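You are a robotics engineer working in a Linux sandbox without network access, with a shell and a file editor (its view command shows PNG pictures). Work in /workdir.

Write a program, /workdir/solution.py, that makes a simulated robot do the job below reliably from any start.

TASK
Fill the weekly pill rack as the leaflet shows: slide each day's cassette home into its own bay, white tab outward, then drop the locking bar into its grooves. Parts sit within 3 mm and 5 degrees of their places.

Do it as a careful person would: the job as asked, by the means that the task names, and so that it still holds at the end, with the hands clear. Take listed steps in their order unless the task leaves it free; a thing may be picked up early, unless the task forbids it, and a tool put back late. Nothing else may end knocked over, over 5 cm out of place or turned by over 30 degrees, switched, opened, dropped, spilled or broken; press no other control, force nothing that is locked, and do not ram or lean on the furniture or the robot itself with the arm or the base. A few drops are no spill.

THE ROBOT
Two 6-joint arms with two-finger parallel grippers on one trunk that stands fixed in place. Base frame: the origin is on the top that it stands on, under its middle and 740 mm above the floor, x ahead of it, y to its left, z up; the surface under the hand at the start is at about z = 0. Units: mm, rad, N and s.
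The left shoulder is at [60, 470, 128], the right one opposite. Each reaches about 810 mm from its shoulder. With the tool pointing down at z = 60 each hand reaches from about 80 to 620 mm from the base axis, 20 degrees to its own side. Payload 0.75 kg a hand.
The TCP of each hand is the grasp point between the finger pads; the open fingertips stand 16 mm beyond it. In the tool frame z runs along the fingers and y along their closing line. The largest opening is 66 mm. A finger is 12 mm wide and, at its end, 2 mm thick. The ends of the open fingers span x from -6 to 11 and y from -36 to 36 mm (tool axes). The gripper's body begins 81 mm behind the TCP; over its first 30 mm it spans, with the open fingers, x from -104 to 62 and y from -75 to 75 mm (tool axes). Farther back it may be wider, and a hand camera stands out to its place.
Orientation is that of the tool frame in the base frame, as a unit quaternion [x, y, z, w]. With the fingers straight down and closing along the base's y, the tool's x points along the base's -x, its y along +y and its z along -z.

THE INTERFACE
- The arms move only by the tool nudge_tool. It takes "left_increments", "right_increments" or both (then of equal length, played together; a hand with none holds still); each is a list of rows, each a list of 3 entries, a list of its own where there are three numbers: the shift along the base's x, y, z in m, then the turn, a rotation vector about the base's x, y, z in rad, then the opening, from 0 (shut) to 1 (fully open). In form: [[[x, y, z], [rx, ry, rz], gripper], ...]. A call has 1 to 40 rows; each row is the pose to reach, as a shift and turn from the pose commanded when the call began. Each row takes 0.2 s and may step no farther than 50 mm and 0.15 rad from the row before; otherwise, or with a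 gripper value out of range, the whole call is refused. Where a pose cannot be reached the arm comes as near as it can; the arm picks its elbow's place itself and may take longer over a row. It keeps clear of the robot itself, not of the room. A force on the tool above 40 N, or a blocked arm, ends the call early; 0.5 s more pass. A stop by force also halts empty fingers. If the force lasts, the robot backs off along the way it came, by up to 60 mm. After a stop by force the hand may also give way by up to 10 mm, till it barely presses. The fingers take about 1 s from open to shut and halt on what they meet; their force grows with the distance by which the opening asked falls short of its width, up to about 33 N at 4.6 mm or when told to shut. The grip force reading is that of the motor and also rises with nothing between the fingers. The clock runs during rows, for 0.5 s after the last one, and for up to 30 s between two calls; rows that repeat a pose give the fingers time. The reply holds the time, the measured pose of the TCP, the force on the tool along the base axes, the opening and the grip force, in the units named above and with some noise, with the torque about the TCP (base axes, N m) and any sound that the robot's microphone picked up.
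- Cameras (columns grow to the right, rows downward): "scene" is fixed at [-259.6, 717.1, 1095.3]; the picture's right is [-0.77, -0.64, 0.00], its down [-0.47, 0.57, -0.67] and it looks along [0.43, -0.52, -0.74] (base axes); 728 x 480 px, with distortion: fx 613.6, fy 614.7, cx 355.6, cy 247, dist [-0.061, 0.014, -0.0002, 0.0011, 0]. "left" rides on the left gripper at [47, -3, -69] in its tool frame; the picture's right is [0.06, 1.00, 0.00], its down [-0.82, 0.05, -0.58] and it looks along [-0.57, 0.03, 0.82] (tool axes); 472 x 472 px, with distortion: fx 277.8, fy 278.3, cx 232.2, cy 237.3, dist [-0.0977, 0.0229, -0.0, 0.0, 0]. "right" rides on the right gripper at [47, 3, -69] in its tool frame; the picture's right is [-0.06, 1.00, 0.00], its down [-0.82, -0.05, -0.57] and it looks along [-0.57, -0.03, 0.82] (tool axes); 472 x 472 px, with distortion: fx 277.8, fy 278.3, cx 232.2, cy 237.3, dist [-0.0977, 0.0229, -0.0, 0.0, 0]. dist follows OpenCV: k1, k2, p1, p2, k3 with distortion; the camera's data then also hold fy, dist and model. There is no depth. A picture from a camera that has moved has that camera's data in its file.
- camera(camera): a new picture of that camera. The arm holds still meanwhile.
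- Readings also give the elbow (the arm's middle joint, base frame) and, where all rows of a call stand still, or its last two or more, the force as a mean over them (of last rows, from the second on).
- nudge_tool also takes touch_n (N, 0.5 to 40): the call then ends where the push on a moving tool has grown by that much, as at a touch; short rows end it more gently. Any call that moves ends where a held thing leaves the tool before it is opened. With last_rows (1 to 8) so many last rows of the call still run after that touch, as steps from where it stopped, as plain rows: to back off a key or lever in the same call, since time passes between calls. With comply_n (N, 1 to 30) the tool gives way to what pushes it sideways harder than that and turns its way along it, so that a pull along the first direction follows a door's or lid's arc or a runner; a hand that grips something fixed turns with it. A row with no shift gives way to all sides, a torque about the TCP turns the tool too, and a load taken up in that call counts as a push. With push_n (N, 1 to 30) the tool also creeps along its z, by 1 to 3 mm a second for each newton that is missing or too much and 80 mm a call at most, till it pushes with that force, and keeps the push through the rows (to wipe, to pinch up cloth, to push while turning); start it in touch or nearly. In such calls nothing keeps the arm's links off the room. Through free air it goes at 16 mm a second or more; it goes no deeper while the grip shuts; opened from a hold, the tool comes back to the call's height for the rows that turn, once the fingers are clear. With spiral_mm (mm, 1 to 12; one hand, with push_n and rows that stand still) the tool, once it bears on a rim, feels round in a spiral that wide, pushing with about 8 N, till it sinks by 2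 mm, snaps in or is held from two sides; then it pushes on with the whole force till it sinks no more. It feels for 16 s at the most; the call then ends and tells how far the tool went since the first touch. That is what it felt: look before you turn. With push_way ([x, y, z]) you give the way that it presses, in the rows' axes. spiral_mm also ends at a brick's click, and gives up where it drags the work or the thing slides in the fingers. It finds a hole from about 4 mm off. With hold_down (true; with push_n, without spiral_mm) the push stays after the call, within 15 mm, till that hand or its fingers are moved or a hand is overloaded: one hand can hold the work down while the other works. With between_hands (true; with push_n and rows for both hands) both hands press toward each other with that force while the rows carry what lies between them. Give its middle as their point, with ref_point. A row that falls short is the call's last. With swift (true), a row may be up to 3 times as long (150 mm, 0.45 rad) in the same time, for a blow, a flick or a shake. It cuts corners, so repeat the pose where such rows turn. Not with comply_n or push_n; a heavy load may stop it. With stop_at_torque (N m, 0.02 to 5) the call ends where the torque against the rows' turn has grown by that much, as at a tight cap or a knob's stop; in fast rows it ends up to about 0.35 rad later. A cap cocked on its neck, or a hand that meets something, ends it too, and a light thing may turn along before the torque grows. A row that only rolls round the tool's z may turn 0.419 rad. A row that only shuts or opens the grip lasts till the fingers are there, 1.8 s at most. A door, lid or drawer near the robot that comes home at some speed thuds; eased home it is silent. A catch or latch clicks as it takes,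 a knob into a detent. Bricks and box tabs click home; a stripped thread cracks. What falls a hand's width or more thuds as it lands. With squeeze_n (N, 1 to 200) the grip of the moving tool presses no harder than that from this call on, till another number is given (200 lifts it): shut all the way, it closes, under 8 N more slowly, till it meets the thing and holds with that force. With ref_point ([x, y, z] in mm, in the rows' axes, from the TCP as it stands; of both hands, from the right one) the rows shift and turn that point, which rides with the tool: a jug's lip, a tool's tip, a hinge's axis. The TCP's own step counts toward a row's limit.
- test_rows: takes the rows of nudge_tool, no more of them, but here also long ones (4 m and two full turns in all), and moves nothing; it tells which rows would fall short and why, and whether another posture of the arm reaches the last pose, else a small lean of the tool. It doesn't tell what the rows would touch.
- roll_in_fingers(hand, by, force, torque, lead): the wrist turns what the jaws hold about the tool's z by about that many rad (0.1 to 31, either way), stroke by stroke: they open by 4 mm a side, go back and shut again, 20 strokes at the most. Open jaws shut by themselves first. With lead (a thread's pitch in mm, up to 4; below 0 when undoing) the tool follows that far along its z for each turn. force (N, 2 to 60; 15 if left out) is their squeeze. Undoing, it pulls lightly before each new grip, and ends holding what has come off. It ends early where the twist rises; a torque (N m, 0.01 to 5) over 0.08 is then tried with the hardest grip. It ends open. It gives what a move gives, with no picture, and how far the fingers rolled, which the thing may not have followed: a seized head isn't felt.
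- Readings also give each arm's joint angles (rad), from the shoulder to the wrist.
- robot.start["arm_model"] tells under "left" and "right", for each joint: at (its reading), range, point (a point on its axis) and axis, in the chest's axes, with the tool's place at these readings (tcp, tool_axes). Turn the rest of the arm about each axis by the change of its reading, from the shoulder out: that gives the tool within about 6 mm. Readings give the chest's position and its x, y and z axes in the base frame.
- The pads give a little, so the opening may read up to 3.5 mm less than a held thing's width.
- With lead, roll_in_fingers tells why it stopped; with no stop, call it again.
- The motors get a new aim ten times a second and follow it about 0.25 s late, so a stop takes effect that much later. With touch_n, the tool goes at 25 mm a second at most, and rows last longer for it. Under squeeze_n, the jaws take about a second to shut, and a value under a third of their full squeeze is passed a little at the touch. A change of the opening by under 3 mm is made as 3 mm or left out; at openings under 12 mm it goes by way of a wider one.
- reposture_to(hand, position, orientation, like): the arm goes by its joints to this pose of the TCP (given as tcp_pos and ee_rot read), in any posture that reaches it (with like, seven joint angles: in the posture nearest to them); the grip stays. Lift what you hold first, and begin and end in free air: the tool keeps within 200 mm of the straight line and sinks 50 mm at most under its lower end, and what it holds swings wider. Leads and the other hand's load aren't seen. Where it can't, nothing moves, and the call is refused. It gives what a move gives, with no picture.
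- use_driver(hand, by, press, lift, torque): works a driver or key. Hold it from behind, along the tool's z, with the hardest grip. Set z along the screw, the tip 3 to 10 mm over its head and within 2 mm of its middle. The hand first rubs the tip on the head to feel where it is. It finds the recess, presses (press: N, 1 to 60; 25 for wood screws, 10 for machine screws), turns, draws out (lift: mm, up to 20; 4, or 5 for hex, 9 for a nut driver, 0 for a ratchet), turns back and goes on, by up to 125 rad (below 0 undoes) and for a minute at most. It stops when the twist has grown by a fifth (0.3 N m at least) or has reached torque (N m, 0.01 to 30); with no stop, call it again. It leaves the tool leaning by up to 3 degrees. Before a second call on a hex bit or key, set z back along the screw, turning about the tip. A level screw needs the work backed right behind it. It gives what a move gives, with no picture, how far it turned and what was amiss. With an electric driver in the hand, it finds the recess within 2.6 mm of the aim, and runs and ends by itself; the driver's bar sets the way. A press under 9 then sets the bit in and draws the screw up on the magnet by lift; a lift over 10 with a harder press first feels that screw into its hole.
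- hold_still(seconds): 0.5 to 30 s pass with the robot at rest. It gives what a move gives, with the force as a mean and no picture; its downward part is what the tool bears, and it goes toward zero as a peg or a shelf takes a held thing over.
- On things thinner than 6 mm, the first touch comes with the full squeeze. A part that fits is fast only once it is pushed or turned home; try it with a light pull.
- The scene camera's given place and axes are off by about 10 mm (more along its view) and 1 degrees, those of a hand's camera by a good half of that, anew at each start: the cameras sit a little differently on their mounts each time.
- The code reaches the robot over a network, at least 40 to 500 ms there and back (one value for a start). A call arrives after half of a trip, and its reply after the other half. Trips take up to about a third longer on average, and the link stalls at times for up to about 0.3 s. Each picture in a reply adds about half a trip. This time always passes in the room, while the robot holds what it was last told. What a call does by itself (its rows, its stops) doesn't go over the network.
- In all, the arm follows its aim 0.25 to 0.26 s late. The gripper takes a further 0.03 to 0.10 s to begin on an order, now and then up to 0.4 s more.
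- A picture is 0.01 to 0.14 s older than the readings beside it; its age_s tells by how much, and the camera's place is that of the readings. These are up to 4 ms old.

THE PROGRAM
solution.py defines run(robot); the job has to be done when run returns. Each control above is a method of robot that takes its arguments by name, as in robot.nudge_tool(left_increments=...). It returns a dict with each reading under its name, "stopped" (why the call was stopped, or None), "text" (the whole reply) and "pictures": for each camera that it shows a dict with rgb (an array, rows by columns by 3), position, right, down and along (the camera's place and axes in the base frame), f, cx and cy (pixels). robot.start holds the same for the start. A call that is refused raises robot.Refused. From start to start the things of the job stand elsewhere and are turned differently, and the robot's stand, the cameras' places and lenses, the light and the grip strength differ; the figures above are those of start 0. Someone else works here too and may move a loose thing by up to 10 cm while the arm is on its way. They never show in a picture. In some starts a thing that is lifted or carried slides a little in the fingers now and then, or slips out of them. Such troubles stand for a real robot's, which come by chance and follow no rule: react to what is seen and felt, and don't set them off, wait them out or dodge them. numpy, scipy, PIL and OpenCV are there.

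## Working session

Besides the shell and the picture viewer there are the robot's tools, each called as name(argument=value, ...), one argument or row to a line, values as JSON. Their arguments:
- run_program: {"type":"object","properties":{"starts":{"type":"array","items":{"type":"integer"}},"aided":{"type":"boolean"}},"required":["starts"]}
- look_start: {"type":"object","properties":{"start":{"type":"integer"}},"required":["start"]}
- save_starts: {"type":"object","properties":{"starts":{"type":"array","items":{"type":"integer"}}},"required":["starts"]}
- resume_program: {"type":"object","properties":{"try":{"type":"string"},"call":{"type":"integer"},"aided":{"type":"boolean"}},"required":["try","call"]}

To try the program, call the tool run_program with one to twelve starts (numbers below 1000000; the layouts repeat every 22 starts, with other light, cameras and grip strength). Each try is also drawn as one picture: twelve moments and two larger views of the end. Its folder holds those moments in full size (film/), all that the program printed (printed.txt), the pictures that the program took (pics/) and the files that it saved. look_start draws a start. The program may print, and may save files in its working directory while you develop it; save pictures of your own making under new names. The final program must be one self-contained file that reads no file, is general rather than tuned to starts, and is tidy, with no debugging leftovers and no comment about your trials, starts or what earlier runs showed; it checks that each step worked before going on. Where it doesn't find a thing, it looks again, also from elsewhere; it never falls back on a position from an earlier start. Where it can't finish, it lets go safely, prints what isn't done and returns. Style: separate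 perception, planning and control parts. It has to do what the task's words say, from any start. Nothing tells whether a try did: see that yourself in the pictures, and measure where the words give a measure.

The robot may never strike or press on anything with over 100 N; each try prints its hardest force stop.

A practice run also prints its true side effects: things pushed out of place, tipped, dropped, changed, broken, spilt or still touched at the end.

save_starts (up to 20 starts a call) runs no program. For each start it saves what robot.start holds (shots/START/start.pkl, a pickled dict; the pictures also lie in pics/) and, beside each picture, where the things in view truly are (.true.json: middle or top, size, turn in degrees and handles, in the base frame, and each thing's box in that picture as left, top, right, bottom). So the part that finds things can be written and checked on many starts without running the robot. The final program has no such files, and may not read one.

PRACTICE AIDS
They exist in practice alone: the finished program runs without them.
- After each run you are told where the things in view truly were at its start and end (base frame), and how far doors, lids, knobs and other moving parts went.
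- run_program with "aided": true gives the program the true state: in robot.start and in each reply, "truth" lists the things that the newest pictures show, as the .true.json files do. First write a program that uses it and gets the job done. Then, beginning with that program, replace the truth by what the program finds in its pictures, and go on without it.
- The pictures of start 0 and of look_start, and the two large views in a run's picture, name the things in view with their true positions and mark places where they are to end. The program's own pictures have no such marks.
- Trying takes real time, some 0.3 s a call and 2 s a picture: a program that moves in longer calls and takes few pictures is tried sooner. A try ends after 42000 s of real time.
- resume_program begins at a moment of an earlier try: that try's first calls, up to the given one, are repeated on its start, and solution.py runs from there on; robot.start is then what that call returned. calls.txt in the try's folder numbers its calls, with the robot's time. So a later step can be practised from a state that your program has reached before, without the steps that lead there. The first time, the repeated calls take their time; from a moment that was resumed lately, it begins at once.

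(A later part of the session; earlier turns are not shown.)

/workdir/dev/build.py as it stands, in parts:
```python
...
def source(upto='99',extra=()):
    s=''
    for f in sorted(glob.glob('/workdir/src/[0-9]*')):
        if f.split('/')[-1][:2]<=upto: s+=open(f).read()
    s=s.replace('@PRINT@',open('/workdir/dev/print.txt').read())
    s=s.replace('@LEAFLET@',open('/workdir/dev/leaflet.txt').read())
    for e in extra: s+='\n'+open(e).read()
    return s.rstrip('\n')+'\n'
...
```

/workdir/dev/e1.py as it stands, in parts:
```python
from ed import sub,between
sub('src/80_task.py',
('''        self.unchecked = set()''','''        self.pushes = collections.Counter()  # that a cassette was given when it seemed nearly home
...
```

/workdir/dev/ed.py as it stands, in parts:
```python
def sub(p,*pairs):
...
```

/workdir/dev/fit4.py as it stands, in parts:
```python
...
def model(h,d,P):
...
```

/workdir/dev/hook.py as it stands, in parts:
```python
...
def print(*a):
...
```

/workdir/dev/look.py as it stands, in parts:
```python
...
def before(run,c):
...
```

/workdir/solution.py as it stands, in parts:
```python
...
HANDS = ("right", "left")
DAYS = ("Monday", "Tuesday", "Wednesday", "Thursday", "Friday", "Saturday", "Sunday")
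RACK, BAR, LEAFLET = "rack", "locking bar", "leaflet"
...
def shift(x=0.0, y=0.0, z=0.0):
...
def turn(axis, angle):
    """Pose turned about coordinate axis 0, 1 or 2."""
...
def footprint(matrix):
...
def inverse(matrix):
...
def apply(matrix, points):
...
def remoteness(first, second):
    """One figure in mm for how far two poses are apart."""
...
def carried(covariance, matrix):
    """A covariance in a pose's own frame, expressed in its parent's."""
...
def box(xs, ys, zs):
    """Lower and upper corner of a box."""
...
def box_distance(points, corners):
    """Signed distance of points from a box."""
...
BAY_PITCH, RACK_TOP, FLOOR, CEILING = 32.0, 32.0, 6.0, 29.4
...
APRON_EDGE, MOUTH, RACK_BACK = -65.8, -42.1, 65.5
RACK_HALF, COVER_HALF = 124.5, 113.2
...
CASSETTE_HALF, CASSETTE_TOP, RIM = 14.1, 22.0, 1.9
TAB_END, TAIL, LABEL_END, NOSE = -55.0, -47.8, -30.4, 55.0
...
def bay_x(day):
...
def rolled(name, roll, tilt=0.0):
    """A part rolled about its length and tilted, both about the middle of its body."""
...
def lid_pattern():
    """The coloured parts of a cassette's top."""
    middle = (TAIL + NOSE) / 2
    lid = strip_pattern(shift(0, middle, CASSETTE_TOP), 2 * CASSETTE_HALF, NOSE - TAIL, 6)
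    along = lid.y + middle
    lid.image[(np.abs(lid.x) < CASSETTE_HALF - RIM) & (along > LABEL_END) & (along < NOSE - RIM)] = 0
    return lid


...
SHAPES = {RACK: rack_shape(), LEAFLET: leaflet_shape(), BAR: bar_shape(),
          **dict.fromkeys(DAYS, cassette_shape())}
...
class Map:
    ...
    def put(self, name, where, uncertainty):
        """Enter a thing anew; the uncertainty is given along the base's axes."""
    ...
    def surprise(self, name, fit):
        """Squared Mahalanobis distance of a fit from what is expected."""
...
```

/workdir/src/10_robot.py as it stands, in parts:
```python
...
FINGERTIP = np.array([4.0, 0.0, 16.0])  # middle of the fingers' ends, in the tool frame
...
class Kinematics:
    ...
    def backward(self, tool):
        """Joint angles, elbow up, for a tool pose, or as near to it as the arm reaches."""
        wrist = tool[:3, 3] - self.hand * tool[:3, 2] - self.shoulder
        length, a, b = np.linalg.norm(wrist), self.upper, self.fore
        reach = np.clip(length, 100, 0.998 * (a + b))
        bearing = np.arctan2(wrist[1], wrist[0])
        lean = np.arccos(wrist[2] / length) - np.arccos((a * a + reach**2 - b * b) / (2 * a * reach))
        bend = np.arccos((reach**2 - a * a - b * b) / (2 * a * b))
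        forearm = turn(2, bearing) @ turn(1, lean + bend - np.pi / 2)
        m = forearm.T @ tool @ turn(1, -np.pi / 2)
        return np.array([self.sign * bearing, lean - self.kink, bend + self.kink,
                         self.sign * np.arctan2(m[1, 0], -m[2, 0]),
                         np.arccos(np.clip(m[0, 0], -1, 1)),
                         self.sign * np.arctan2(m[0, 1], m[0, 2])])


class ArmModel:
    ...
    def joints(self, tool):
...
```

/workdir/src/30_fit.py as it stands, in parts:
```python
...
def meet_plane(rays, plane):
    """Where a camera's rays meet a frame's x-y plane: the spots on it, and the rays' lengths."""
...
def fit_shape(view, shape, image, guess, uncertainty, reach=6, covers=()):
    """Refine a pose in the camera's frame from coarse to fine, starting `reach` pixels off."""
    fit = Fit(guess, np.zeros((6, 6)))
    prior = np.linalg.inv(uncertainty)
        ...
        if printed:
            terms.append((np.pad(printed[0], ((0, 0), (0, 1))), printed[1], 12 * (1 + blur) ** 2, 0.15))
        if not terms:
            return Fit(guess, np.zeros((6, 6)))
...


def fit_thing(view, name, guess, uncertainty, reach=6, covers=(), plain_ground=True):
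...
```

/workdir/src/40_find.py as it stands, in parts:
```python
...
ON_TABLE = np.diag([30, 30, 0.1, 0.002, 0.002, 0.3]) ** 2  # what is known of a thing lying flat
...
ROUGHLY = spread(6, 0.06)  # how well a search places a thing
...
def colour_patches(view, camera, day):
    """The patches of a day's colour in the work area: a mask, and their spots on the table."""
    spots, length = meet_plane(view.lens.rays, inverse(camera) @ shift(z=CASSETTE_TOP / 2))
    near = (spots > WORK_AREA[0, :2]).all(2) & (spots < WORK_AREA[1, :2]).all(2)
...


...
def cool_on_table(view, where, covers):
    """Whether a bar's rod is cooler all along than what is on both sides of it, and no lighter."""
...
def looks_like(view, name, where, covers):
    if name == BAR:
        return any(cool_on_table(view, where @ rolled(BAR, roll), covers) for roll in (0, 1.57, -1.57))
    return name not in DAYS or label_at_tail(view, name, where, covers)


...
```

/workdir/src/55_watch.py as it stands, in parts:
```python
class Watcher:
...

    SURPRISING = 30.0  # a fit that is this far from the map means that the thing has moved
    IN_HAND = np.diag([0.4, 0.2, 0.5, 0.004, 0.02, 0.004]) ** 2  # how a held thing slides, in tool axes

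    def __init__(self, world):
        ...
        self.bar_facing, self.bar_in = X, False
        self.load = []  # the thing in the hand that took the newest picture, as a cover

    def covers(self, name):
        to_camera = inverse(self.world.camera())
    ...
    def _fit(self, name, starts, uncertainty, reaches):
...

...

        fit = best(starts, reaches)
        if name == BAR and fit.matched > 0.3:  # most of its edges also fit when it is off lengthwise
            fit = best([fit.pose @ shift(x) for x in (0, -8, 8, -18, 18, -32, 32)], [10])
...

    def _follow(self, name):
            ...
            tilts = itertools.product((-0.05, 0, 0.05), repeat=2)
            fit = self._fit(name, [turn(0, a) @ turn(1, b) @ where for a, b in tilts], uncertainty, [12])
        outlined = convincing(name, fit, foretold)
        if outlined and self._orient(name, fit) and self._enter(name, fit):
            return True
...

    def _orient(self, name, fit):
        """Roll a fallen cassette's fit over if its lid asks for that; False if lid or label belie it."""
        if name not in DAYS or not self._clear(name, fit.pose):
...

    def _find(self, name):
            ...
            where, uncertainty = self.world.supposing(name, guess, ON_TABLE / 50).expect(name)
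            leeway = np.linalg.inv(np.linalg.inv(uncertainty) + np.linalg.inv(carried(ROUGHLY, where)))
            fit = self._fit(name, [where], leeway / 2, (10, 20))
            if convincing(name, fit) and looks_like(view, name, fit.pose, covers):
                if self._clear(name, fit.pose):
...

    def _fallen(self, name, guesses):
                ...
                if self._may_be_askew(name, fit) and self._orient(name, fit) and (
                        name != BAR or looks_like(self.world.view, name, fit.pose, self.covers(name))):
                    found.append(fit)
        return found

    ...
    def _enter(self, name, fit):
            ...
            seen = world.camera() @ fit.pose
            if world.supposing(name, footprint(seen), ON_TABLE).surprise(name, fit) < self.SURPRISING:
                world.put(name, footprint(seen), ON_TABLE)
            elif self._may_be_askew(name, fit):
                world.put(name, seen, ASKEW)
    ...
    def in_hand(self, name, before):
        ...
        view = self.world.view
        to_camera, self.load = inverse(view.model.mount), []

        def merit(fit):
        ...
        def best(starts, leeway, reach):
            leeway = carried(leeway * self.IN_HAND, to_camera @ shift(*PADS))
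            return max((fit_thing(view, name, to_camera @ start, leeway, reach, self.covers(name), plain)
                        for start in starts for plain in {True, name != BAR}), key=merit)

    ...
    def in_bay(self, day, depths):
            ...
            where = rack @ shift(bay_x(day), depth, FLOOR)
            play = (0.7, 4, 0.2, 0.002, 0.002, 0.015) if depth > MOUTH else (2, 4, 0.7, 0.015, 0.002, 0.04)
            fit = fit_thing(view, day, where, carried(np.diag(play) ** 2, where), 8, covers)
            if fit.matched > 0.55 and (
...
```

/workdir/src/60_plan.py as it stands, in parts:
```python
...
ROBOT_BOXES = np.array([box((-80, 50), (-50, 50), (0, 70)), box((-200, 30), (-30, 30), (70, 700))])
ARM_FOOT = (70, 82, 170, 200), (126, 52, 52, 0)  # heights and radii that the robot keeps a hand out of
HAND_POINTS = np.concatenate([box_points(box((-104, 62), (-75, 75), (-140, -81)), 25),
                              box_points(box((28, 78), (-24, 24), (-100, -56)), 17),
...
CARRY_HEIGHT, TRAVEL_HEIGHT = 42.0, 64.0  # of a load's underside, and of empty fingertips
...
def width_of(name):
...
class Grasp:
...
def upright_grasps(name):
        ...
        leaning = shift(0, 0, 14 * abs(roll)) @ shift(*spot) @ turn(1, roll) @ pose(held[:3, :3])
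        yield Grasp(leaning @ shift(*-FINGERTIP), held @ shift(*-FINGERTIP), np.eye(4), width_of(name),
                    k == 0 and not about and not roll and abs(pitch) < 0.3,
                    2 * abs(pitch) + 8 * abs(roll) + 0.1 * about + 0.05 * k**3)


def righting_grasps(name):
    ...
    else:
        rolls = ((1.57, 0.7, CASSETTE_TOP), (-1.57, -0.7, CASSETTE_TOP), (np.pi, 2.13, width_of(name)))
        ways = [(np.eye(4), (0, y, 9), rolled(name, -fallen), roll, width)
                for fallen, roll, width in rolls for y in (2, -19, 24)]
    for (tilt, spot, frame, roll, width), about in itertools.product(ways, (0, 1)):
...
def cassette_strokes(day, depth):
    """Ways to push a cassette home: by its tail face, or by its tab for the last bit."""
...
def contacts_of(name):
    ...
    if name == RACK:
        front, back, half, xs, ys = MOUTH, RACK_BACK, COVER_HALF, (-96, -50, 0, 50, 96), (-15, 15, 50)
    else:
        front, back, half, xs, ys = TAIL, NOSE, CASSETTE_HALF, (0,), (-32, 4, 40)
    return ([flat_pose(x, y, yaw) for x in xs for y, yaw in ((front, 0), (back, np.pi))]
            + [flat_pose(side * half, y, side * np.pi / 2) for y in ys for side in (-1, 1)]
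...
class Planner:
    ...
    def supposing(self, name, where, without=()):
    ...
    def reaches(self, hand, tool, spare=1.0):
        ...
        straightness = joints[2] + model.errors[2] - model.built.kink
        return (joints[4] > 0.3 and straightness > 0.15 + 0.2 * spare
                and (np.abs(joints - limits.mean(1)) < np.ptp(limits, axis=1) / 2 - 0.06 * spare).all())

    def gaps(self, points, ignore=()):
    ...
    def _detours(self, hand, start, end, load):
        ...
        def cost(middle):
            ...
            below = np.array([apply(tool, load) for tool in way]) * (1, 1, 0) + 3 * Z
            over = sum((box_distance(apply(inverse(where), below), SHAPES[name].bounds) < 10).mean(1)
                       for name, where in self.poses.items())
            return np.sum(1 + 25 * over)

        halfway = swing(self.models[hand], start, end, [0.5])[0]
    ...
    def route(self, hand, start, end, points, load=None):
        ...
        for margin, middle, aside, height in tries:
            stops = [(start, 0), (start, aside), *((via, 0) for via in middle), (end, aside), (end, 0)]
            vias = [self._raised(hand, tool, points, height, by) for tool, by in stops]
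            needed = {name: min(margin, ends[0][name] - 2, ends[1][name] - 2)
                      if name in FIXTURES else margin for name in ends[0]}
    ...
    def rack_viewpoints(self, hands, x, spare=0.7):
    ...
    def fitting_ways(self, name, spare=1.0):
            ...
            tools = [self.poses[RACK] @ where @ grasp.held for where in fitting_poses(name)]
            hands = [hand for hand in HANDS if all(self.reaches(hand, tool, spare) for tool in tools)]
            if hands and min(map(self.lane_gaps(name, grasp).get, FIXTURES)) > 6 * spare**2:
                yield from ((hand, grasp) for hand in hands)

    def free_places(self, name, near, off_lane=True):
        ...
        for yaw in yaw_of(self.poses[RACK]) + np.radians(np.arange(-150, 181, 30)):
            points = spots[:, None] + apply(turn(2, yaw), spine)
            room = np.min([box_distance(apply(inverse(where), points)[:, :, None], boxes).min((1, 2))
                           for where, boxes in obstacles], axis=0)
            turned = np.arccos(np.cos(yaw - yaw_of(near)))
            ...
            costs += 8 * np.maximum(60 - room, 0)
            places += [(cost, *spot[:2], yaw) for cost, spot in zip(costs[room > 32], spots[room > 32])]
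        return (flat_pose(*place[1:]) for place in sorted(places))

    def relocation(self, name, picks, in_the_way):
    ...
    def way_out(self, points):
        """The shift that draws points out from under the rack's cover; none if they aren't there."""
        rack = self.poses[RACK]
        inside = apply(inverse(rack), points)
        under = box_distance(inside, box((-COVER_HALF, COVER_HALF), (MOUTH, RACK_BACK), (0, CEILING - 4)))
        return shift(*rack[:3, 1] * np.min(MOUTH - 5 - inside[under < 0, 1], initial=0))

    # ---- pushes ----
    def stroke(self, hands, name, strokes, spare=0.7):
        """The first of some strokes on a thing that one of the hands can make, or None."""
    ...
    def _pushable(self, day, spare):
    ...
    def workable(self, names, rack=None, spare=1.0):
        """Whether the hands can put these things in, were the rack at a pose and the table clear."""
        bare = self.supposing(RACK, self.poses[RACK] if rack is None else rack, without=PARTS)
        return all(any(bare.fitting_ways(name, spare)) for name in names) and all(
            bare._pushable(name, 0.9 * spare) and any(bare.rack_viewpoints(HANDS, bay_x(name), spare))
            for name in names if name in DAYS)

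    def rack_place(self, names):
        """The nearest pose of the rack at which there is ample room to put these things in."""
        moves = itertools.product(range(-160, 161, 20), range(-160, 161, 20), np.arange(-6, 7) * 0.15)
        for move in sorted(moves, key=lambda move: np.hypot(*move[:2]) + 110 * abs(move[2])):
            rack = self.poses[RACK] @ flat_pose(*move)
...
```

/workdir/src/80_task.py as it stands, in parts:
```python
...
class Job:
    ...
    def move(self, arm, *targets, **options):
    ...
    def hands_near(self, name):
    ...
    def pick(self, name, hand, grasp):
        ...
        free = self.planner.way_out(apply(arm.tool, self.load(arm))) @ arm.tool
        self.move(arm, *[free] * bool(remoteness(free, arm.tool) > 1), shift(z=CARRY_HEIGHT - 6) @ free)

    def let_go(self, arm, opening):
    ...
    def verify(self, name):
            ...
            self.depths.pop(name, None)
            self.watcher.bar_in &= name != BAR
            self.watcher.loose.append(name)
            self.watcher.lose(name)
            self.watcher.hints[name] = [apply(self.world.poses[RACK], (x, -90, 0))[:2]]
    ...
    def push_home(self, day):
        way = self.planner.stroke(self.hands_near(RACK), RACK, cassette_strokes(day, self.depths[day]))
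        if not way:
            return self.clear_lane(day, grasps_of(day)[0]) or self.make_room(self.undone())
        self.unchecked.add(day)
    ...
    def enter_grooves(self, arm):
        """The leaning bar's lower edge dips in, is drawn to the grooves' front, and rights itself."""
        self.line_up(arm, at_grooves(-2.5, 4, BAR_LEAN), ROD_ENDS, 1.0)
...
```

```bash
cd /workdir && cp solution.py /tmp/before.py && cat > /tmp/e.py <<'E'
import sys; sys.path.insert(0,'/workdir/dev')
from ed import sub
sub('src/10_robot.py',("""        lean = np.arccos(wrist[2] / length) - np.arccos((a * a + reach**2 - b * b) / (2 * a * reach))
""","""        lean = (np.arccos(wrist[2] / length)
                - np.arccos((a * a + reach**2 - b * b) / (2 * a * reach)))
"""))
sub('src/20_models.in',("""    lid.image[(np.abs(lid.x) < CASSETTE_HALF - RIM) & (along > LABEL_END) & (along < NOSE - RIM)] = 0
""","""    window = (np.abs(lid.x) < CASSETTE_HALF - RIM) & (along > LABEL_END) & (along < NOSE - RIM)
    lid.image[window] = 0
"""))
sub('src/30_fit.py',("""            terms.append((np.pad(printed[0], ((0, 0), (0, 1))), printed[1], 12 * (1 + blur) ** 2, 0.15))
""","""            slopes = np.pad(printed[0], ((0, 0), (0, 1)))
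            terms.append((slopes, printed[1], 12 * (1 + blur) ** 2, 0.15))
"""))
sub('src/40_find.py',("""        return any(cool_on_table(view, where @ rolled(BAR, roll), covers) for roll in (0, 1.57, -1.57))
""","""        return any(cool_on_table(view, where @ rolled(BAR, roll), covers)
                   for roll in (0, 1.57, -1.57))
"""),("    spots, length = meet_plane(view.lens.rays, inverse(camera) @ shift(z=CASSETTE_TOP / 2))","    spots, _ = meet_plane(view.lens.rays, inverse(camera) @ shift(z=CASSETTE_TOP / 2))"))
sub('src/55_watch.py',
("# how a held thing slides, in tool axes","# a held thing's slip (tool axes)"),
("# most of its edges also fit when it is off lengthwise","# most of its edges also fit if it is off lengthwise"),
("""            fit = self._fit(name, [turn(0, a) @ turn(1, b) @ where for a, b in tilts], uncertainty, [12])
""","""            fit = self._fit(name, [turn(0, a) @ turn(1, b) @ where for a, b in tilts],
                            uncertainty, [12])
"""),
("Roll a fallen cassette's fit over if its lid asks for that; False if lid or label belie it.","Roll a fallen cassette's fit over to suit its lid; False if lid or label belie it."),
("""            leeway = np.linalg.inv(np.linalg.inv(uncertainty) + np.linalg.inv(carried(ROUGHLY, where)))
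""","""            leeway = np.linalg.inv(np.linalg.inv(uncertainty)
                                   + np.linalg.inv(carried(ROUGHLY, where)))
"""),
("""                        name != BAR or looks_like(self.world.view, name, fit.pose, self.covers(name))):
""","""                        name != BAR
                        or looks_like(self.world.view, name, fit.pose, self.covers(name))):
"""),
("""            if world.supposing(name, footprint(seen), ON_TABLE).surprise(name, fit) < self.SURPRISING:
                world.put(name, footprint(seen), ON_TABLE)
""","""            flat = footprint(seen)
            if world.supposing(name, flat, ON_TABLE).surprise(name, fit) < self.SURPRISING:
                world.put(name, flat, ON_TABLE)
"""),
("""            return max((fit_thing(view, name, to_camera @ start, leeway, reach, self.covers(name), plain)
""","""            return max((fit_thing(view, name, to_camera @ start, leeway, reach, covers, plain)
"""),
("""        to_camera, self.load = inverse(view.model.mount), []
""","""        self.load = []
        to_camera, covers = inverse(view.model.mount), self.covers(name)
"""),
("""            play = (0.7, 4, 0.2, 0.002, 0.002, 0.015) if depth > MOUTH else (2, 4, 0.7, 0.015, 0.002, 0.04)
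""","""            play = ((0.7, 4, 0.2, 0.002, 0.002, 0.015) if depth > MOUTH
                    else (2, 4, 0.7, 0.015, 0.002, 0.04))
"""))
sub('src/60_plan.py',
("""ARM_FOOT = (70, 82, 170, 200), (126, 52, 52, 0)  # heights and radii that the robot keeps a hand out of
""","""# Heights and radii of the room about an arm's foot that the robot keeps a hand out of.
ARM_FOOT = (70, 82, 170, 200), (126, 52, 52, 0)
"""),
("""        yield Grasp(leaning @ shift(*-FINGERTIP), held @ shift(*-FINGERTIP), np.eye(4), width_of(name),
                    k == 0 and not about and not roll and abs(pitch) < 0.3,
                    2 * abs(pitch) + 8 * abs(roll) + 0.1 * about + 0.05 * k**3)
""","""        yield Grasp(leaning @ shift(*-FINGERTIP), held @ shift(*-FINGERTIP), np.eye(4),
                    width_of(name), fits=k == 0 and not about and not roll and abs(pitch) < 0.3,
                    cost=2 * abs(pitch) + 8 * abs(roll) + 0.1 * about + 0.05 * k**3)
"""),
("""        rolls = ((1.57, 0.7, CASSETTE_TOP), (-1.57, -0.7, CASSETTE_TOP), (np.pi, 2.13, width_of(name)))
""","""        rolls = ((1.57, 0.7, CASSETTE_TOP), (-1.57, -0.7, CASSETTE_TOP),
                 (np.pi, 2.13, width_of(name)))
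"""),
("""        front, back, half, xs, ys = MOUTH, RACK_BACK, COVER_HALF, (-96, -50, 0, 50, 96), (-15, 15, 50)
    else:
        front, back, half, xs, ys = TAIL, NOSE, CASSETTE_HALF, (0,), (-32, 4, 40)
""","""        front, back, half = MOUTH, RACK_BACK, COVER_HALF
        xs, ys = (-96, -50, 0, 50, 96), (-15, 15, 50)
    else:
        front, back, half = TAIL, NOSE, CASSETTE_HALF
        xs, ys = (0,), (-32, 4, 40)
"""),
("""        return (joints[4] > 0.3 and straightness > 0.15 + 0.2 * spare
                and (np.abs(joints - limits.mean(1)) < np.ptp(limits, axis=1) / 2 - 0.06 * spare).all())
""","""        to_limits = np.ptp(limits, axis=1) / 2 - np.abs(joints - limits.mean(1))
        return (joints[4] > 0.3 and straightness > 0.15 + 0.2 * spare
                and to_limits.min() > 0.06 * spare)
"""),
("""            over = sum((box_distance(apply(inverse(where), below), SHAPES[name].bounds) < 10).mean(1)
                       for name, where in self.poses.items())
            return np.sum(1 + 25 * over)
""","""            over = sum(box_distance(apply(inverse(where), below), SHAPES[name].bounds) < 10
                       for name, where in self.poses.items())
            return len(way) + 25 * np.sum(over) / len(load)
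"""),
("""            stops = [(start, 0), (start, aside), *((via, 0) for via in middle), (end, aside), (end, 0)]
""","""            stops = [(start, 0), (start, aside), *((via, 0) for via in middle),
                     (end, aside), (end, 0)]
"""),
("""            hands = [hand for hand in HANDS if all(self.reaches(hand, tool, spare) for tool in tools)]
""","""            hands = [hand for hand in HANDS
                     if all(self.reaches(hand, tool, spare) for tool in tools)]
"""),
("""            points = spots[:, None] + apply(turn(2, yaw), spine)
            room = np.min([box_distance(apply(inverse(where), points)[:, :, None], boxes).min((1, 2))
""","""            points = (spots[:, None] + apply(turn(2, yaw), spine))[:, :, None]
            room = np.min([box_distance(apply(inverse(where), points), boxes).min((1, 2))
"""),
("""            places += [(cost, *spot[:2], yaw) for cost, spot in zip(costs[room > 32], spots[room > 32])]
""","""            places += [(cost, *spot[:2], yaw)
                       for cost, spot in zip(costs[room > 32], spots[room > 32])]
"""),
("The shift that draws points out from under the rack's cover; none if they aren't there.","The shift that draws points out from under the rack's cover, if they are there."),
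("""        under = box_distance(inside, box((-COVER_HALF, COVER_HALF), (MOUTH, RACK_BACK), (0, CEILING - 4)))
""","""        under = box_distance(
            inside, box((-COVER_HALF, COVER_HALF), (MOUTH, RACK_BACK), (0, CEILING - 4)))
"""),
("Whether the hands can put these things in, were the rack at a pose and the table clear.","Whether these things can be put in, were the rack at a pose and the table clear."),
("""            bare._pushable(name, 0.9 * spare) and any(bare.rack_viewpoints(HANDS, bay_x(name), spare))
            for name in names if name in DAYS)
""","""            bare._pushable(name, 0.9 * spare)
            and any(bare.rack_viewpoints(HANDS, bay_x(name), spare))
            for name in names if name in DAYS)
"""),
("""        moves = itertools.product(range(-160, 161, 20), range(-160, 161, 20), np.arange(-6, 7) * 0.15)
""","""        shifts = range(-160, 161, 20)
        moves = itertools.product(shifts, shifts, np.arange(-6, 7) * 0.15)
"""))
sub('src/80_task.py',
("""        self.move(arm, *[free] * bool(remoteness(free, arm.tool) > 1), shift(z=CARRY_HEIGHT - 6) @ free)
""","""        drawn_out = [free] if remoteness(free, arm.tool) > 1 else []
        self.move(arm, *drawn_out, shift(z=CARRY_HEIGHT - 6) @ free)
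"""),
("""        way = self.planner.stroke(self.hands_near(RACK), RACK, cassette_strokes(day, self.depths[day]))
""","""        way = self.planner.stroke(self.hands_near(RACK), RACK,
                                  cassette_strokes(day, self.depths[day]))
"""),
("The leaning bar's lower edge dips in, is drawn to the grooves' front, and rights itself.","The leaning bar's lower edge dips in and is drawn to the grooves' front; it rights."))
sub('src/80_task.py',("The leaning bar's lower edge dips in and is drawn to the grooves' front; it rights.","Dip the leaning bar's lower edge in, draw it to the grooves' front, and right the bar."))
E
python /tmp/e.py && python dev/build.py && python dev/lint.py | head -3 && python - <<'E'
import ast
def fs(p):
    t=ast.parse(open(p).read()); o={}
    for n in ast.walk(t):
        if isinstance(n,ast.FunctionDef):
            b=[x for x in n.body if not(isinstance(x,ast.Expr) and isinstance(x.value,ast.Constant))]
            o.setdefault(n.name,[]).append([ast.dump(x) for x in b])
    return o
a,b=fs('/tmp/before.py'),fs('/workdir/solution.py')
print([k for k in a if a[k]!=b[k]])
E
awk 'length>100{print FILENAME":"FNR":"$0}' src/*
```

```text
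unused ['run']
max len 100 n>100 0
[]
['lid_pattern', 'fit_shape', 'colour_patches', 'upright_grasps', 'contacts_of', '_enter', 'in_hand', 'reaches', '_detours', 'free_places', 'rack_place', 'pick', 'best', 'cost']
```

```bash
cd /workdir/dev && (timeout 560 python dry.py 3 0 22 > /tmp/d1.txt 2>&1 & timeout 560 python dry.py 3 22 44 > /tmp/d2.txt 2>&1; wait); cut -c1-110 /tmp/d1.txt | tail -24; echo; cut -c1-110 /tmp/d2.txt | tail -24
```

```text
22 of 22

22 of 22
```

run_program(
  starts=[220,221,222,223,224,225,226,227,228,229,230],
)

```text
start 220: the program ran to its end; ended at 749 s after 324 calls; force stops 0; side effects: none; picture: runs/033_start220/film.png
truly, at the start (base frame, mm): weekly pill rack middle [395.0, 11.0, 16.0], turned -79.0 degrees; monday pill cassette middle [152.0, -77.0, 11.0], turned -69.0 degrees; tuesday pill cassette middle [524.0, 323.0, 11.0], turned -130.0 degrees; wednesday pill cassette middle [337.0, -342.0, 11.0], turned -101.0 degrees; thursday pill cassette middle [197.0, 175.0, 11.0], turned 79.0 degrees; friday pill cassette middle [86.0, -248.0, 11.0], turned 175.0 degrees; saturday pill cassette middle [148.0, 14.0, 11.0], turned -88.0 degrees; sunday pill cassette middle [423.0, -221.0, 11.0], turned -74.0 degrees; locking bar middle [420.0, 305.0, 22.0], turned -90.0 degrees
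truly, at the end (base frame, mm): weekly pill rack middle [405.0, 8.0, 16.0], turned -78.0 degrees; monday pill cassette middle [393.0, 105.0, 17.0], turned -78.0 degrees; tuesday pill cassette middle [400.0, 73.0, 17.0], turned -78.0 degrees; wednesday pill cassette middle [406.0, 41.0, 17.0], turned -78.0 degrees; thursday pill cassette middle [412.0, 10.0, 17.0], turned -78.0 degrees; friday pill cassette middle [419.0, -21.0, 17.0], turned -79.0 degrees; saturday pill cassette middle [425.0, -52.0, 17.0], turned -79.0 degrees; sunday pill cassette middle [432.0, -84.0, 17.0], turned -78.0 degrees; locking bar middle [350.0, -2.0, 28.0], turned -79.0 degrees
The rack is filled and locked.

start 221: the program ran to its end; ended at 989 s after 438 calls; force stops 0; side effects: none; picture: runs/033_start221/film.png
truly, at the start (base frame, mm): weekly pill rack middle [255.0, -124.0, 16.0], turned -96.0 degrees; monday pill cassette middle [444.0, -27.0, 11.0], turned 132.0 degrees; tuesday pill cassette middle [185.0, 275.0, 11.0], turned -53.0 degrees; wednesday pill cassette middle [173.0, -328.0, 11.0], turned -177.0 degrees; thursday pill cassette middle [309.0, 44.0, 11.0], turned 88.0 degrees; friday pill cassette middle [288.0, -345.0, 11.0], turned -90.0 degrees; saturday pill cassette middle [340.0, 134.0, 11.0], turned -145.0 degrees; sunday pill cassette middle [456.0, -282.0, 11.0], turned -175.0 degrees; locking bar middle [446.0, 155.0, 22.0], turned -102.0 degrees; leaflet middle [624.0, -116.0, 133.0], turned -92.0 degrees
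truly, at the end (base frame, mm): weekly pill rack middle [263.0, -122.0, 16.0], turned -95.0 degrees; monday pill cassette middle [279.0, -26.0, 17.0], turned -95.0 degrees; tuesday pill cassette middle [276.0, -59.0, 17.0], turned -95.0 degrees; wednesday pill cassette middle [274.0, -90.0, 17.0], turned -95.0 degrees; thursday pill cassette middle [270.0, -123.0, 17.0], turned -95.0 degrees; saturday pill cassette middle [265.0, -186.0, 17.0], turned -95.0 degrees; sunday pill cassette middle [262.0, -219.0, 17.0], turned -95.0 degrees; locking bar middle [208.0, -116.0, 28.0], turned -95.0 degrees
Trying again: the Wednesday has to be approached anew.
The rack is filled and locked.

start 222: the program ran to its end; ended at 791 s after 330 calls; force stops 0; side effects: none; picture: runs/033_start222/film.png
truly, at the start (base frame, mm): weekly pill rack middle [405.0, -122.0, 16.0], turned -98.0 degrees; monday pill cassette middle [161.0, -181.0, 11.0], turned -56.0 degrees; tuesday pill cassette middle [452.0, 117.0, 11.0], turned 5.0 degrees; wednesday pill cassette middle [249.0, -94.0, 11.0], turned 86.0 degrees; thursday pill cassette middle [184.0, -2.0, 11.0], turned 65.0 degrees; friday pill cassette middle [310.0, -474.0, 11.0], turned 9.0 degrees; saturday pill cassette middle [327.0, 206.0, 11.0], turned -176.0 degrees; sunday pill cassette middle [246.0, -343.0, 11.0], turned 21.0 degrees; locking bar middle [402.0, 183.0, 22.0], turned -92.0 degrees; leaflet middle [608.0, -41.0, 133.0], turned -90.0 degrees
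truly, at the end (base frame, mm): weekly pill rack middle [412.0, -121.0, 16.0], turned -97.0 degrees; monday pill cassette middle [431.0, -26.0, 17.0], turned -97.0 degrees; tuesday pill cassette middle [427.0, -58.0, 17.0], turned -97.0 degrees; wednesday pill cassette middle [423.0, -90.0, 17.0], turned -97.0 degrees; friday pill cassette middle [415.0, -154.0, 17.0], turned -97.0 degrees; saturday pill cassette middle [412.0, -186.0, 17.0], turned -97.0 degrees; sunday pill cassette middle [408.0, -218.0, 17.0], turned -97.0 degrees; locking bar middle [357.0, -115.0, 28.0], turned -97.0 degrees
The rack is filled and locked.

start 223: the program ran to its end; ended at 887 s after 395 calls; force stops 0; side effects: none; picture: runs/033_start223/film.png
truly, at the start (base frame, mm): weekly pill rack middle [338.0, -90.0, 16.0], turned -88.0 degrees; monday pill cassette middle [455.0, -75.0, 11.0], turned -4.0 degrees; tuesday pill cassette middle [271.0, 117.0, 11.0], turned 88.0 degrees; wednesday pill cassette middle [181.0, -208.0, 11.0], turned -11.0 degrees; thursday pill cassette middle [116.0, -56.0, 11.0], turned 101.0 degrees; friday pill cassette middle [271.0, -369.0, 11.0], turned -33.0 degrees; saturday pill cassette middle [562.0, 113.0, 11.0], turned -157.0 degrees; sunday pill cassette middle [430.0, -339.0, 11.0], turned 143.0 degrees; locking bar middle [356.0, 192.0, 22.0], turned -90.0 degrees; leaflet middle [623.0, -176.0, 133.0], turned -88.0 degrees
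truly, at the end (base frame, mm): weekly pill rack middle [347.0, -91.0, 16.0], turned -86.0 degrees; monday pill cassette middle [346.0, 5.0, 17.0], turned -85.0 degrees; tuesday pill cassette middle [350.0, -27.0, 17.0], turned -86.0 degrees; wednesday pill cassette middle [352.0, -59.0, 17.0], turned -86.0 degrees; saturday pill cassette middle [359.0, -155.0, 17.0], turned -86.0 degrees; sunday pill cassette middle [361.0, -187.0, 17.0], turned -86.0 degrees; locking bar middle [291.0, -95.0, 28.0], turned -86.0 degrees; leaflet middle [623.0, -176.0, 133.0], turned -88.0 degrees
Trying again: the Wednesday is not where it was.
The rack is filled and locked.

start 224: the program ran to its end; ended at 879 s after 353 calls; force stops 0; side effects: none; picture: runs/033_start224/film.png
truly, at the start (base frame, mm): weekly pill rack middle [219.0, -108.0, 16.0], turned 169.0 degrees; monday pill cassette middle [151.0, -341.0, 11.0], turned -89.0 degrees; tuesday pill cassette middle [172.0, 237.0, 11.0], turned -20.0 degrees; wednesday pill cassette middle [327.0, -246.0, 11.0], turned -79.0 degrees; thursday pill cassette middle [521.0, 165.0, 11.0], turned 80.0 degrees; friday pill cassette middle [302.0, -392.0, 11.0], turned 81.0 degrees; saturday pill cassette middle [290.0, 59.0, 11.0], turned 166.0 degrees; sunday pill cassette middle [463.0, -185.0, 11.0], turned -165.0 degrees; locking bar middle [382.0, 192.0, 22.0], turned -80.0 degrees; leaflet middle [622.0, -110.0, 133.0], turned -89.0 degrees
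truly, at the end (base frame, mm): weekly pill rack middle [217.0, -122.0, 16.0], turned 170.0 degrees; monday pill cassette middle [311.0, -145.0, 17.0], turned 170.0 degrees; tuesday pill cassette middle [280.0, -140.0, 17.0], turned 170.0 degrees; wednesday pill cassette middle [248.0, -135.0, 17.0], turned 170.0 degrees; thursday pill cassette middle [216.0, -129.0, 17.0], turned 170.0 degrees; friday pill cassette middle [185.0, -124.0, 17.0], turned 170.0 degrees; saturday pill cassette middle [152.0, -118.0, 17.0], turned 170.0 degrees; sunday pill cassette middle [121.0, -113.0, 17.0], turned 170.0 degrees; locking bar middle [227.0, -67.0, 28.0], turned 170.0 degrees
The rack is filled and locked.

start 225: the program ran to its end; ended at 1019 s after 382 calls; force stops 0; side effects: none; picture: runs/033_start225/film.png
truly, at the start (base frame, mm): weekly pill rack middle [284.0, -60.0, 16.0], turned 174.0 degrees; monday pill cassette middle [233.0, -398.0, 11.0], turned -100.0 degrees; tuesday pill cassette middle [179.0, 262.0, 11.0], turned 110.0 degrees; wednesday pill cassette middle [438.0, -449.0, 11.0], turned 76.0 degrees; thursday pill cassette middle [262.0, 73.0, 11.0], turned -92.0 degrees; friday pill cassette middle [311.0, -263.0, 11.0], turned -131.0 degrees; saturday pill cassette middle [248.0, 160.0, 11.0], turned 93.0 degrees; sunday pill cassette middle [559.0, -332.0, 11.0], turned -58.0 degrees; locking bar middle [358.0, 158.0, 22.0], turned -91.0 degrees; leaflet middle [565.0, -29.0, 133.0], turned -99.0 degrees
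truly, at the end (base frame, mm): weekly pill rack middle [281.0, -76.0, 16.0], turned 175.0 degrees; monday pill cassette middle [376.0, -92.0, 17.0], turned 175.0 degrees; tuesday pill cassette middle [344.0, -90.0, 17.0], turned 175.0 degrees; wednesday pill cassette middle [312.0, -87.0, 17.0], turned 175.0 degrees; thursday pill cassette middle [280.0, -84.0, 17.0], turned 175.0 degrees; friday pill cassette middle [249.0, -81.0, 17.0], turned 175.0 degrees; saturday pill cassette middle [216.0, -78.0, 17.0], turned 175.0 degrees; sunday pill cassette middle [184.0, -75.0, 17.0], turned 175.0 degrees; locking bar middle [286.0, -20.0, 28.0], turned 175.0 degrees
Trying again: the Thursday is not where it was.
Trying again: the Sunday slipped out of the fingers.
The rack is filled and locked.

start 226: the program ran to its end; ended at 753 s after 343 calls; force stops 0; side effects: none; picture: runs/033_start226/film.png
truly, at the start (base frame, mm): weekly pill rack middle [397.0, -191.0, 16.0], turned -80.0 degrees; monday pill cassette middle [292.0, -533.0, 11.0], turned 124.0 degrees; tuesday pill cassette middle [292.0, 47.0, 11.0], turned 31.0 degrees; wednesday pill cassette middle [177.0, -301.0, 11.0], turned 88.0 degrees; thursday pill cassette middle [157.0, -93.0, 11.0], turned 85.0 degrees; friday pill cassette middle [231.0, -425.0, 11.0], turned -94.0 degrees; saturday pill cassette middle [165.0, 131.0, 11.0], turned -59.0 degrees; sunday pill cassette middle [371.0, -419.0, 11.0], turned 38.0 degrees; locking bar middle [433.0, 95.0, 22.0], turned -74.0 degrees; leaflet middle [617.0, -68.0, 133.0], turned -94.0 degrees
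truly, at the end (base frame, mm): weekly pill rack middle [411.0, -189.0, 16.0], turned -79.0 degrees; monday pill cassette middle [399.0, -93.0, 17.0], turned -79.0 degrees; tuesday pill cassette middle [405.0, -124.0, 17.0], turned -79.0 degrees; wednesday pill cassette middle [412.0, -156.0, 17.0], turned -79.0 degrees; thursday pill cassette middle [418.0, -187.0, 17.0], turned -79.0 degrees; friday pill cassette middle [424.0, -219.0, 17.0], turned -79.0 degrees; saturday pill cassette middle [430.0, -250.0, 17.0], turned -79.0 degrees; sunday pill cassette middle [437.0, -282.0, 17.0], turned -79.0 degrees; locking bar middle [356.0, -199.0, 28.0], turned -79.0 degrees
Trying again: the Monday has to be approached anew.
The rack is filled and locked.

start 227: the program ran to its end; ended at 850 s after 352 calls; force stops 0; side effects: none; picture: runs/033_start227/film.png
truly, at the start (base frame, mm): weekly pill rack middle [409.0, -102.0, 16.0], turned -98.0 degrees; monday pill cassette middle [463.0, -385.0, 11.0], turned 168.0 degrees; tuesday pill cassette middle [324.0, 232.0, 11.0], turned -38.0 degrees; wednesday pill cassette middle [225.0, -225.0, 11.0], turned 158.0 degrees; thursday pill cassette middle [142.0, -95.0, 11.0], turned 124.0 degrees; friday pill cassette middle [372.0, -331.0, 11.0], turned 155.0 degrees; saturday pill cassette middle [247.0, 43.0, 11.0], turned -119.0 degrees; sunday pill cassette middle [235.0, -510.0, 11.0], turned -116.0 degrees; locking bar middle [486.0, 208.0, 22.0], turned -81.0 degrees; leaflet middle [619.0, -159.0, 133.0], turned -92.0 degrees
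truly, at the end (base frame, mm): weekly pill rack middle [417.0, -96.0, 16.0], turned -99.0 degrees; monday pill cassette middle [438.0, -2.0, 17.0], turned -98.0 degrees; tuesday pill cassette middle [434.0, -34.0, 17.0], turned -98.0 degrees; wednesday pill cassette middle [429.0, -66.0, 17.0], turned -99.0 degrees; locking bar middle [362.0, -88.0, 28.0], turned -99.0 degrees
The rack is filled and locked.

start 228: the program ran to its end; ended at 1063 s after 362 calls; force stops 0; side effects: none; picture: runs/033_start228/film.png
truly, at the start (base frame, mm): weekly pill rack middle [403.0, -122.0, 16.0], turned -90.0 degrees; monday pill cassette middle [239.0, -89.0, 11.0], turned 89.0 degrees; tuesday pill cassette middle [228.0, 257.0, 11.0], turned 42.0 degrees; wednesday pill cassette middle [243.0, -210.0, 11.0], turned -7.0 degrees; thursday pill cassette middle [532.0, 163.0, 11.0], turned 4.0 degrees; friday pill cassette middle [284.0, -361.0, 11.0], turned 32.0 degrees; saturday pill cassette middle [155.0, -6.0, 11.0], turned 67.0 degrees; sunday pill cassette middle [379.0, -378.0, 11.0], turned 14.0 degrees; locking bar middle [345.0, 202.0, 22.0], turned -67.0 degrees; leaflet middle [609.0, -177.0, 133.0], turned -89.0 degrees
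truly, at the end (base frame, mm): weekly pill rack middle [412.0, -119.0, 16.0], turned -90.0 degrees; monday pill cassette middle [420.0, -22.0, 17.0], turned -90.0 degrees; tuesday pill cassette middle [420.0, -54.0, 17.0], turned -90.0 degrees; wednesday pill cassette middle [420.0, -86.0, 17.0], turned -90.0 degrees; friday pill cassette middle [420.0, -150.0, 17.0], turned -90.0 degrees; locking bar middle [357.0, -118.0, 28.0], turned -90.0 degrees; leaflet middle [609.0, -177.0, 133.0], turned -89.0 degrees
Trying again: the Tuesday is not where it was.
Trying again: the Tuesday slipped out of the fingers.
Trying again: the Thursday has to be approached anew.
The rack is filled and locked.

start 229: the program ran to its end; ended at 1020 s after 425 calls; force stops 0; side effects: none; picture: runs/033_start229/film.png
truly, at the start (base frame, mm): weekly pill rack middle [343.0, -141.0, 16.0], turned 179.0 degrees; monday pill cassette middle [402.0, -397.0, 11.0], turned -104.0 degrees; tuesday pill cassette middle [314.0, 255.0, 11.0], turned -81.0 degrees; wednesday pill cassette middle [360.0, -565.0, 11.0], turned 8.0 degrees; thursday pill cassette middle [309.0, 25.0, 11.0], turned 155.0 degrees; friday pill cassette middle [198.0, -400.0, 11.0], turned -149.0 degrees; saturday pill cassette middle [167.0, 153.0, 11.0], turned 53.0 degrees; sunday pill cassette middle [325.0, -320.0, 11.0], turned 92.0 degrees; locking bar middle [447.0, 194.0, 22.0], turned -67.0 degrees; leaflet middle [598.0, -158.0, 133.0], turned -86.0 degrees
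truly, at the end (base frame, mm): weekly pill rack middle [338.0, -176.0, 16.0], turned -179.0 degrees; monday pill cassette middle [435.0, -181.0, 17.0], turned -179.0 degrees; tuesday pill cassette middle [403.0, -182.0, 17.0], turned -179.0 degrees; wednesday pill cassette middle [370.0, -183.0, 17.0], turned -179.0 degrees; thursday pill cassette middle [338.0, -183.0, 17.0], turned -179.0 degrees; friday pill cassette middle [306.0, -184.0, 17.0], turned -179.0 degrees; saturday pill cassette middle [274.0, -185.0, 17.0], turned -179.0 degrees; sunday pill cassette middle [242.0, -186.0, 17.0], turned -179.0 degrees; locking bar middle [336.0, -121.0, 28.0], turned -179.0 degrees; leaflet middle [598.0, -158.0, 133.0], turned -86.0 degrees
The rack is filled and locked.

start 230: the program ran to its end; ended at 925 s after 388 calls; force stops 0; side effects: none; picture: runs/033_start230/film.png
truly, at the start (base frame, mm): weekly pill rack middle [284.0, -86.0, 16.0], turned 142.0 degrees; monday pill cassette middle [229.0, -382.0, 11.0], turned -81.0 degrees; tuesday pill cassette middle [269.0, 123.0, 11.0], turned 144.0 degrees; wednesday pill cassette middle [191.0, -299.0, 11.0], turned 56.0 degrees; thursday pill cassette middle [445.0, 173.0, 11.0], turned -120.0 degrees; friday pill cassette middle [227.0, -522.0, 11.0], turned -125.0 degrees; saturday pill cassette middle [106.0, 138.0, 11.0], turned -92.0 degrees; sunday pill cassette middle [373.0, -396.0, 11.0], turned -45.0 degrees; locking bar middle [350.0, 189.0, 22.0], turned -92.0 degrees; leaflet middle [576.0, -145.0, 133.0], turned -91.0 degrees
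truly, at the end (base frame, mm): weekly pill rack middle [301.0, -69.0, 16.0], turned 150.0 degrees; tuesday pill cassette middle [353.0, -108.0, 17.0], turned 150.0 degrees; wednesday pill cassette middle [325.0, -92.0, 17.0], turned 150.0 degrees; thursday pill cassette middle [297.0, -76.0, 17.0], turned 150.0 degrees; friday pill cassette middle [270.0, -60.0, 17.0], turned 150.0 degrees; sunday pill cassette middle [214.0, -28.0, 17.0], turned 150.0 degrees; locking bar middle [328.0, -21.0, 28.0], turned 150.0 degrees; leaflet middle [576.0, -145.0, 133.0], turned -91.0 degrees
The rack is filled and locked.
```

```bash
cd /workdir; ls runs/033_start227 runs/033_start227/film; ls runs/033_start227/pics | tail -4; cat dev/judge.py
```

```text
runs/033_start227:
calls.txt
film
film.png
pics
printed.txt
solution.py

runs/033_start227/film:
00_0s.png
01_29s.png
02_79s.png
03_105s.png
04_147s.png
05_188s.png
06_272s.png
07_342s.png
08_436s.png
09_538s.png
10_747s.png
11_850s.png
394_right.json
394_right.png
399_right.json
399_right.png
# judge.py RUN : final places from the logged truth (aided debug runs)
from replay import *
for d in sorted(glob.glob('/workdir/runs/%s_*'%sys.argv[1])):
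    L=pickle.load(open(d+'/log.pkl','rb')); rel={}
    for _,_,o in L:
        T=truth_poses(o.get('truth',[]))
        if RACK in T: rel.update({n:inverse(T[RACK])@p for n,p in T.items() if n in PARTS})
    e=[separation(rel[n],shift(0,GROOVE,FLOOR) if n==BAR else shift(bay_x(n),HOME,FLOOR)) for n in PARTS if n in rel]
    print(d.split('_')[-1],len(e),(np.max(e,0)*[1,57.3]).round(1),end='; ')
```

View /workdir/runs/033_start227/film.png

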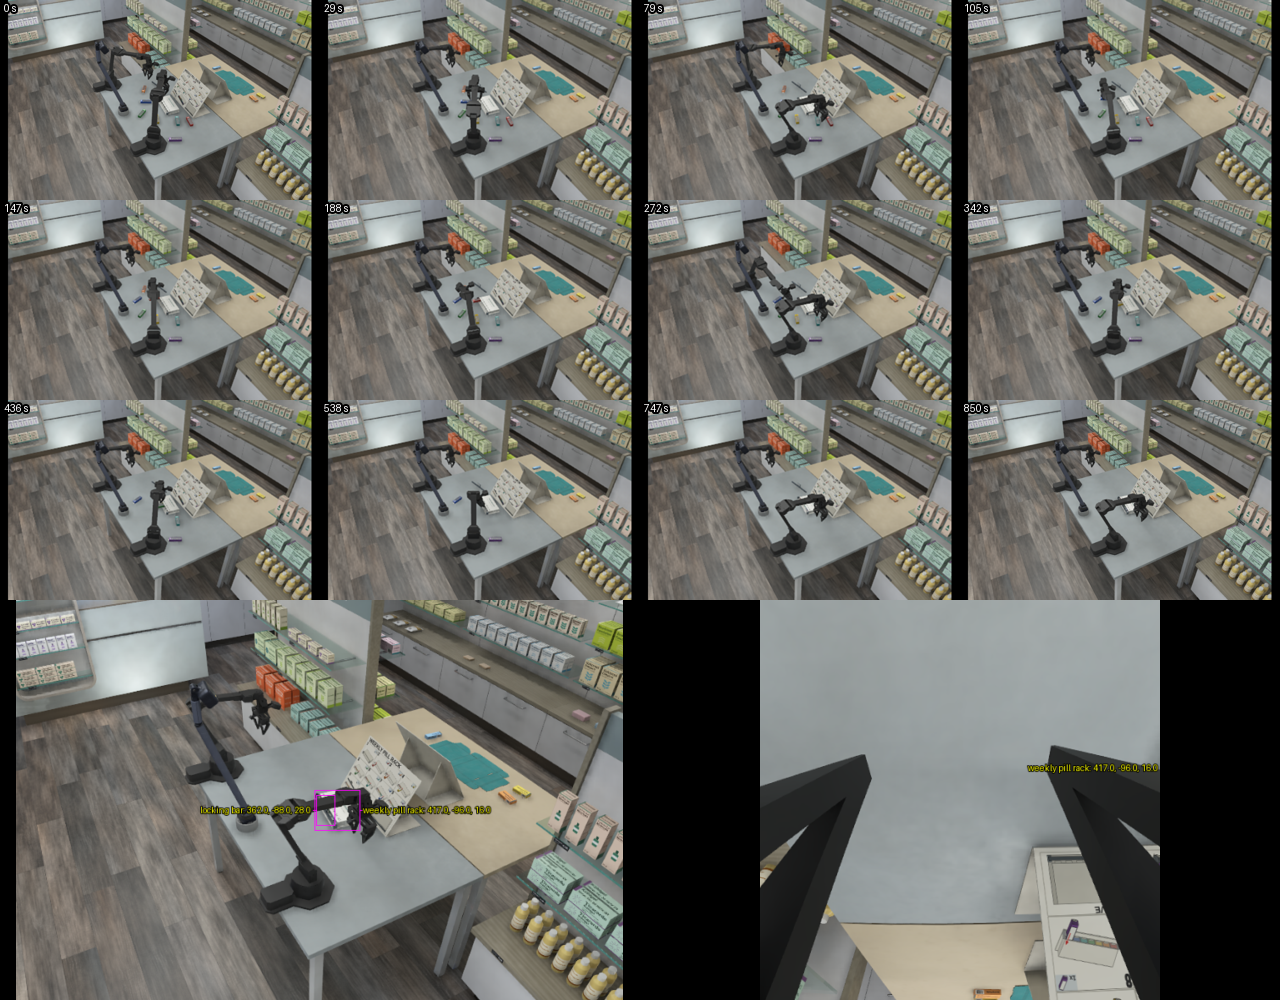

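```bash
cd /workdir && cat > dev/ends.py <<'E'
import sys,glob,cv2,numpy as np
T=[]
for s in sys.argv[2:]:
    d=glob.glob('/workdir/runs/*_start%s'%s)[-1]
    f=sorted(glob.glob(d+'/pics/*.png'))[int(sys.argv[1])]
    im=cv2.imread(f)[::-1,::-1].copy(); cv2.putText(im,s,(5,22),0,0.8,(0,255,255),2); T.append(im)
while len(T)%3: T.append(0*T[0])
cv2.imwrite('/workdir/v/a.png',np.vstack([np.hstack(T[i:i+3]) for i in range(0,len(T),3)]))
E
mkdir -p v; python dev/ends.py -1 221 222 223 227 228 230
```

```text
(no output)
```

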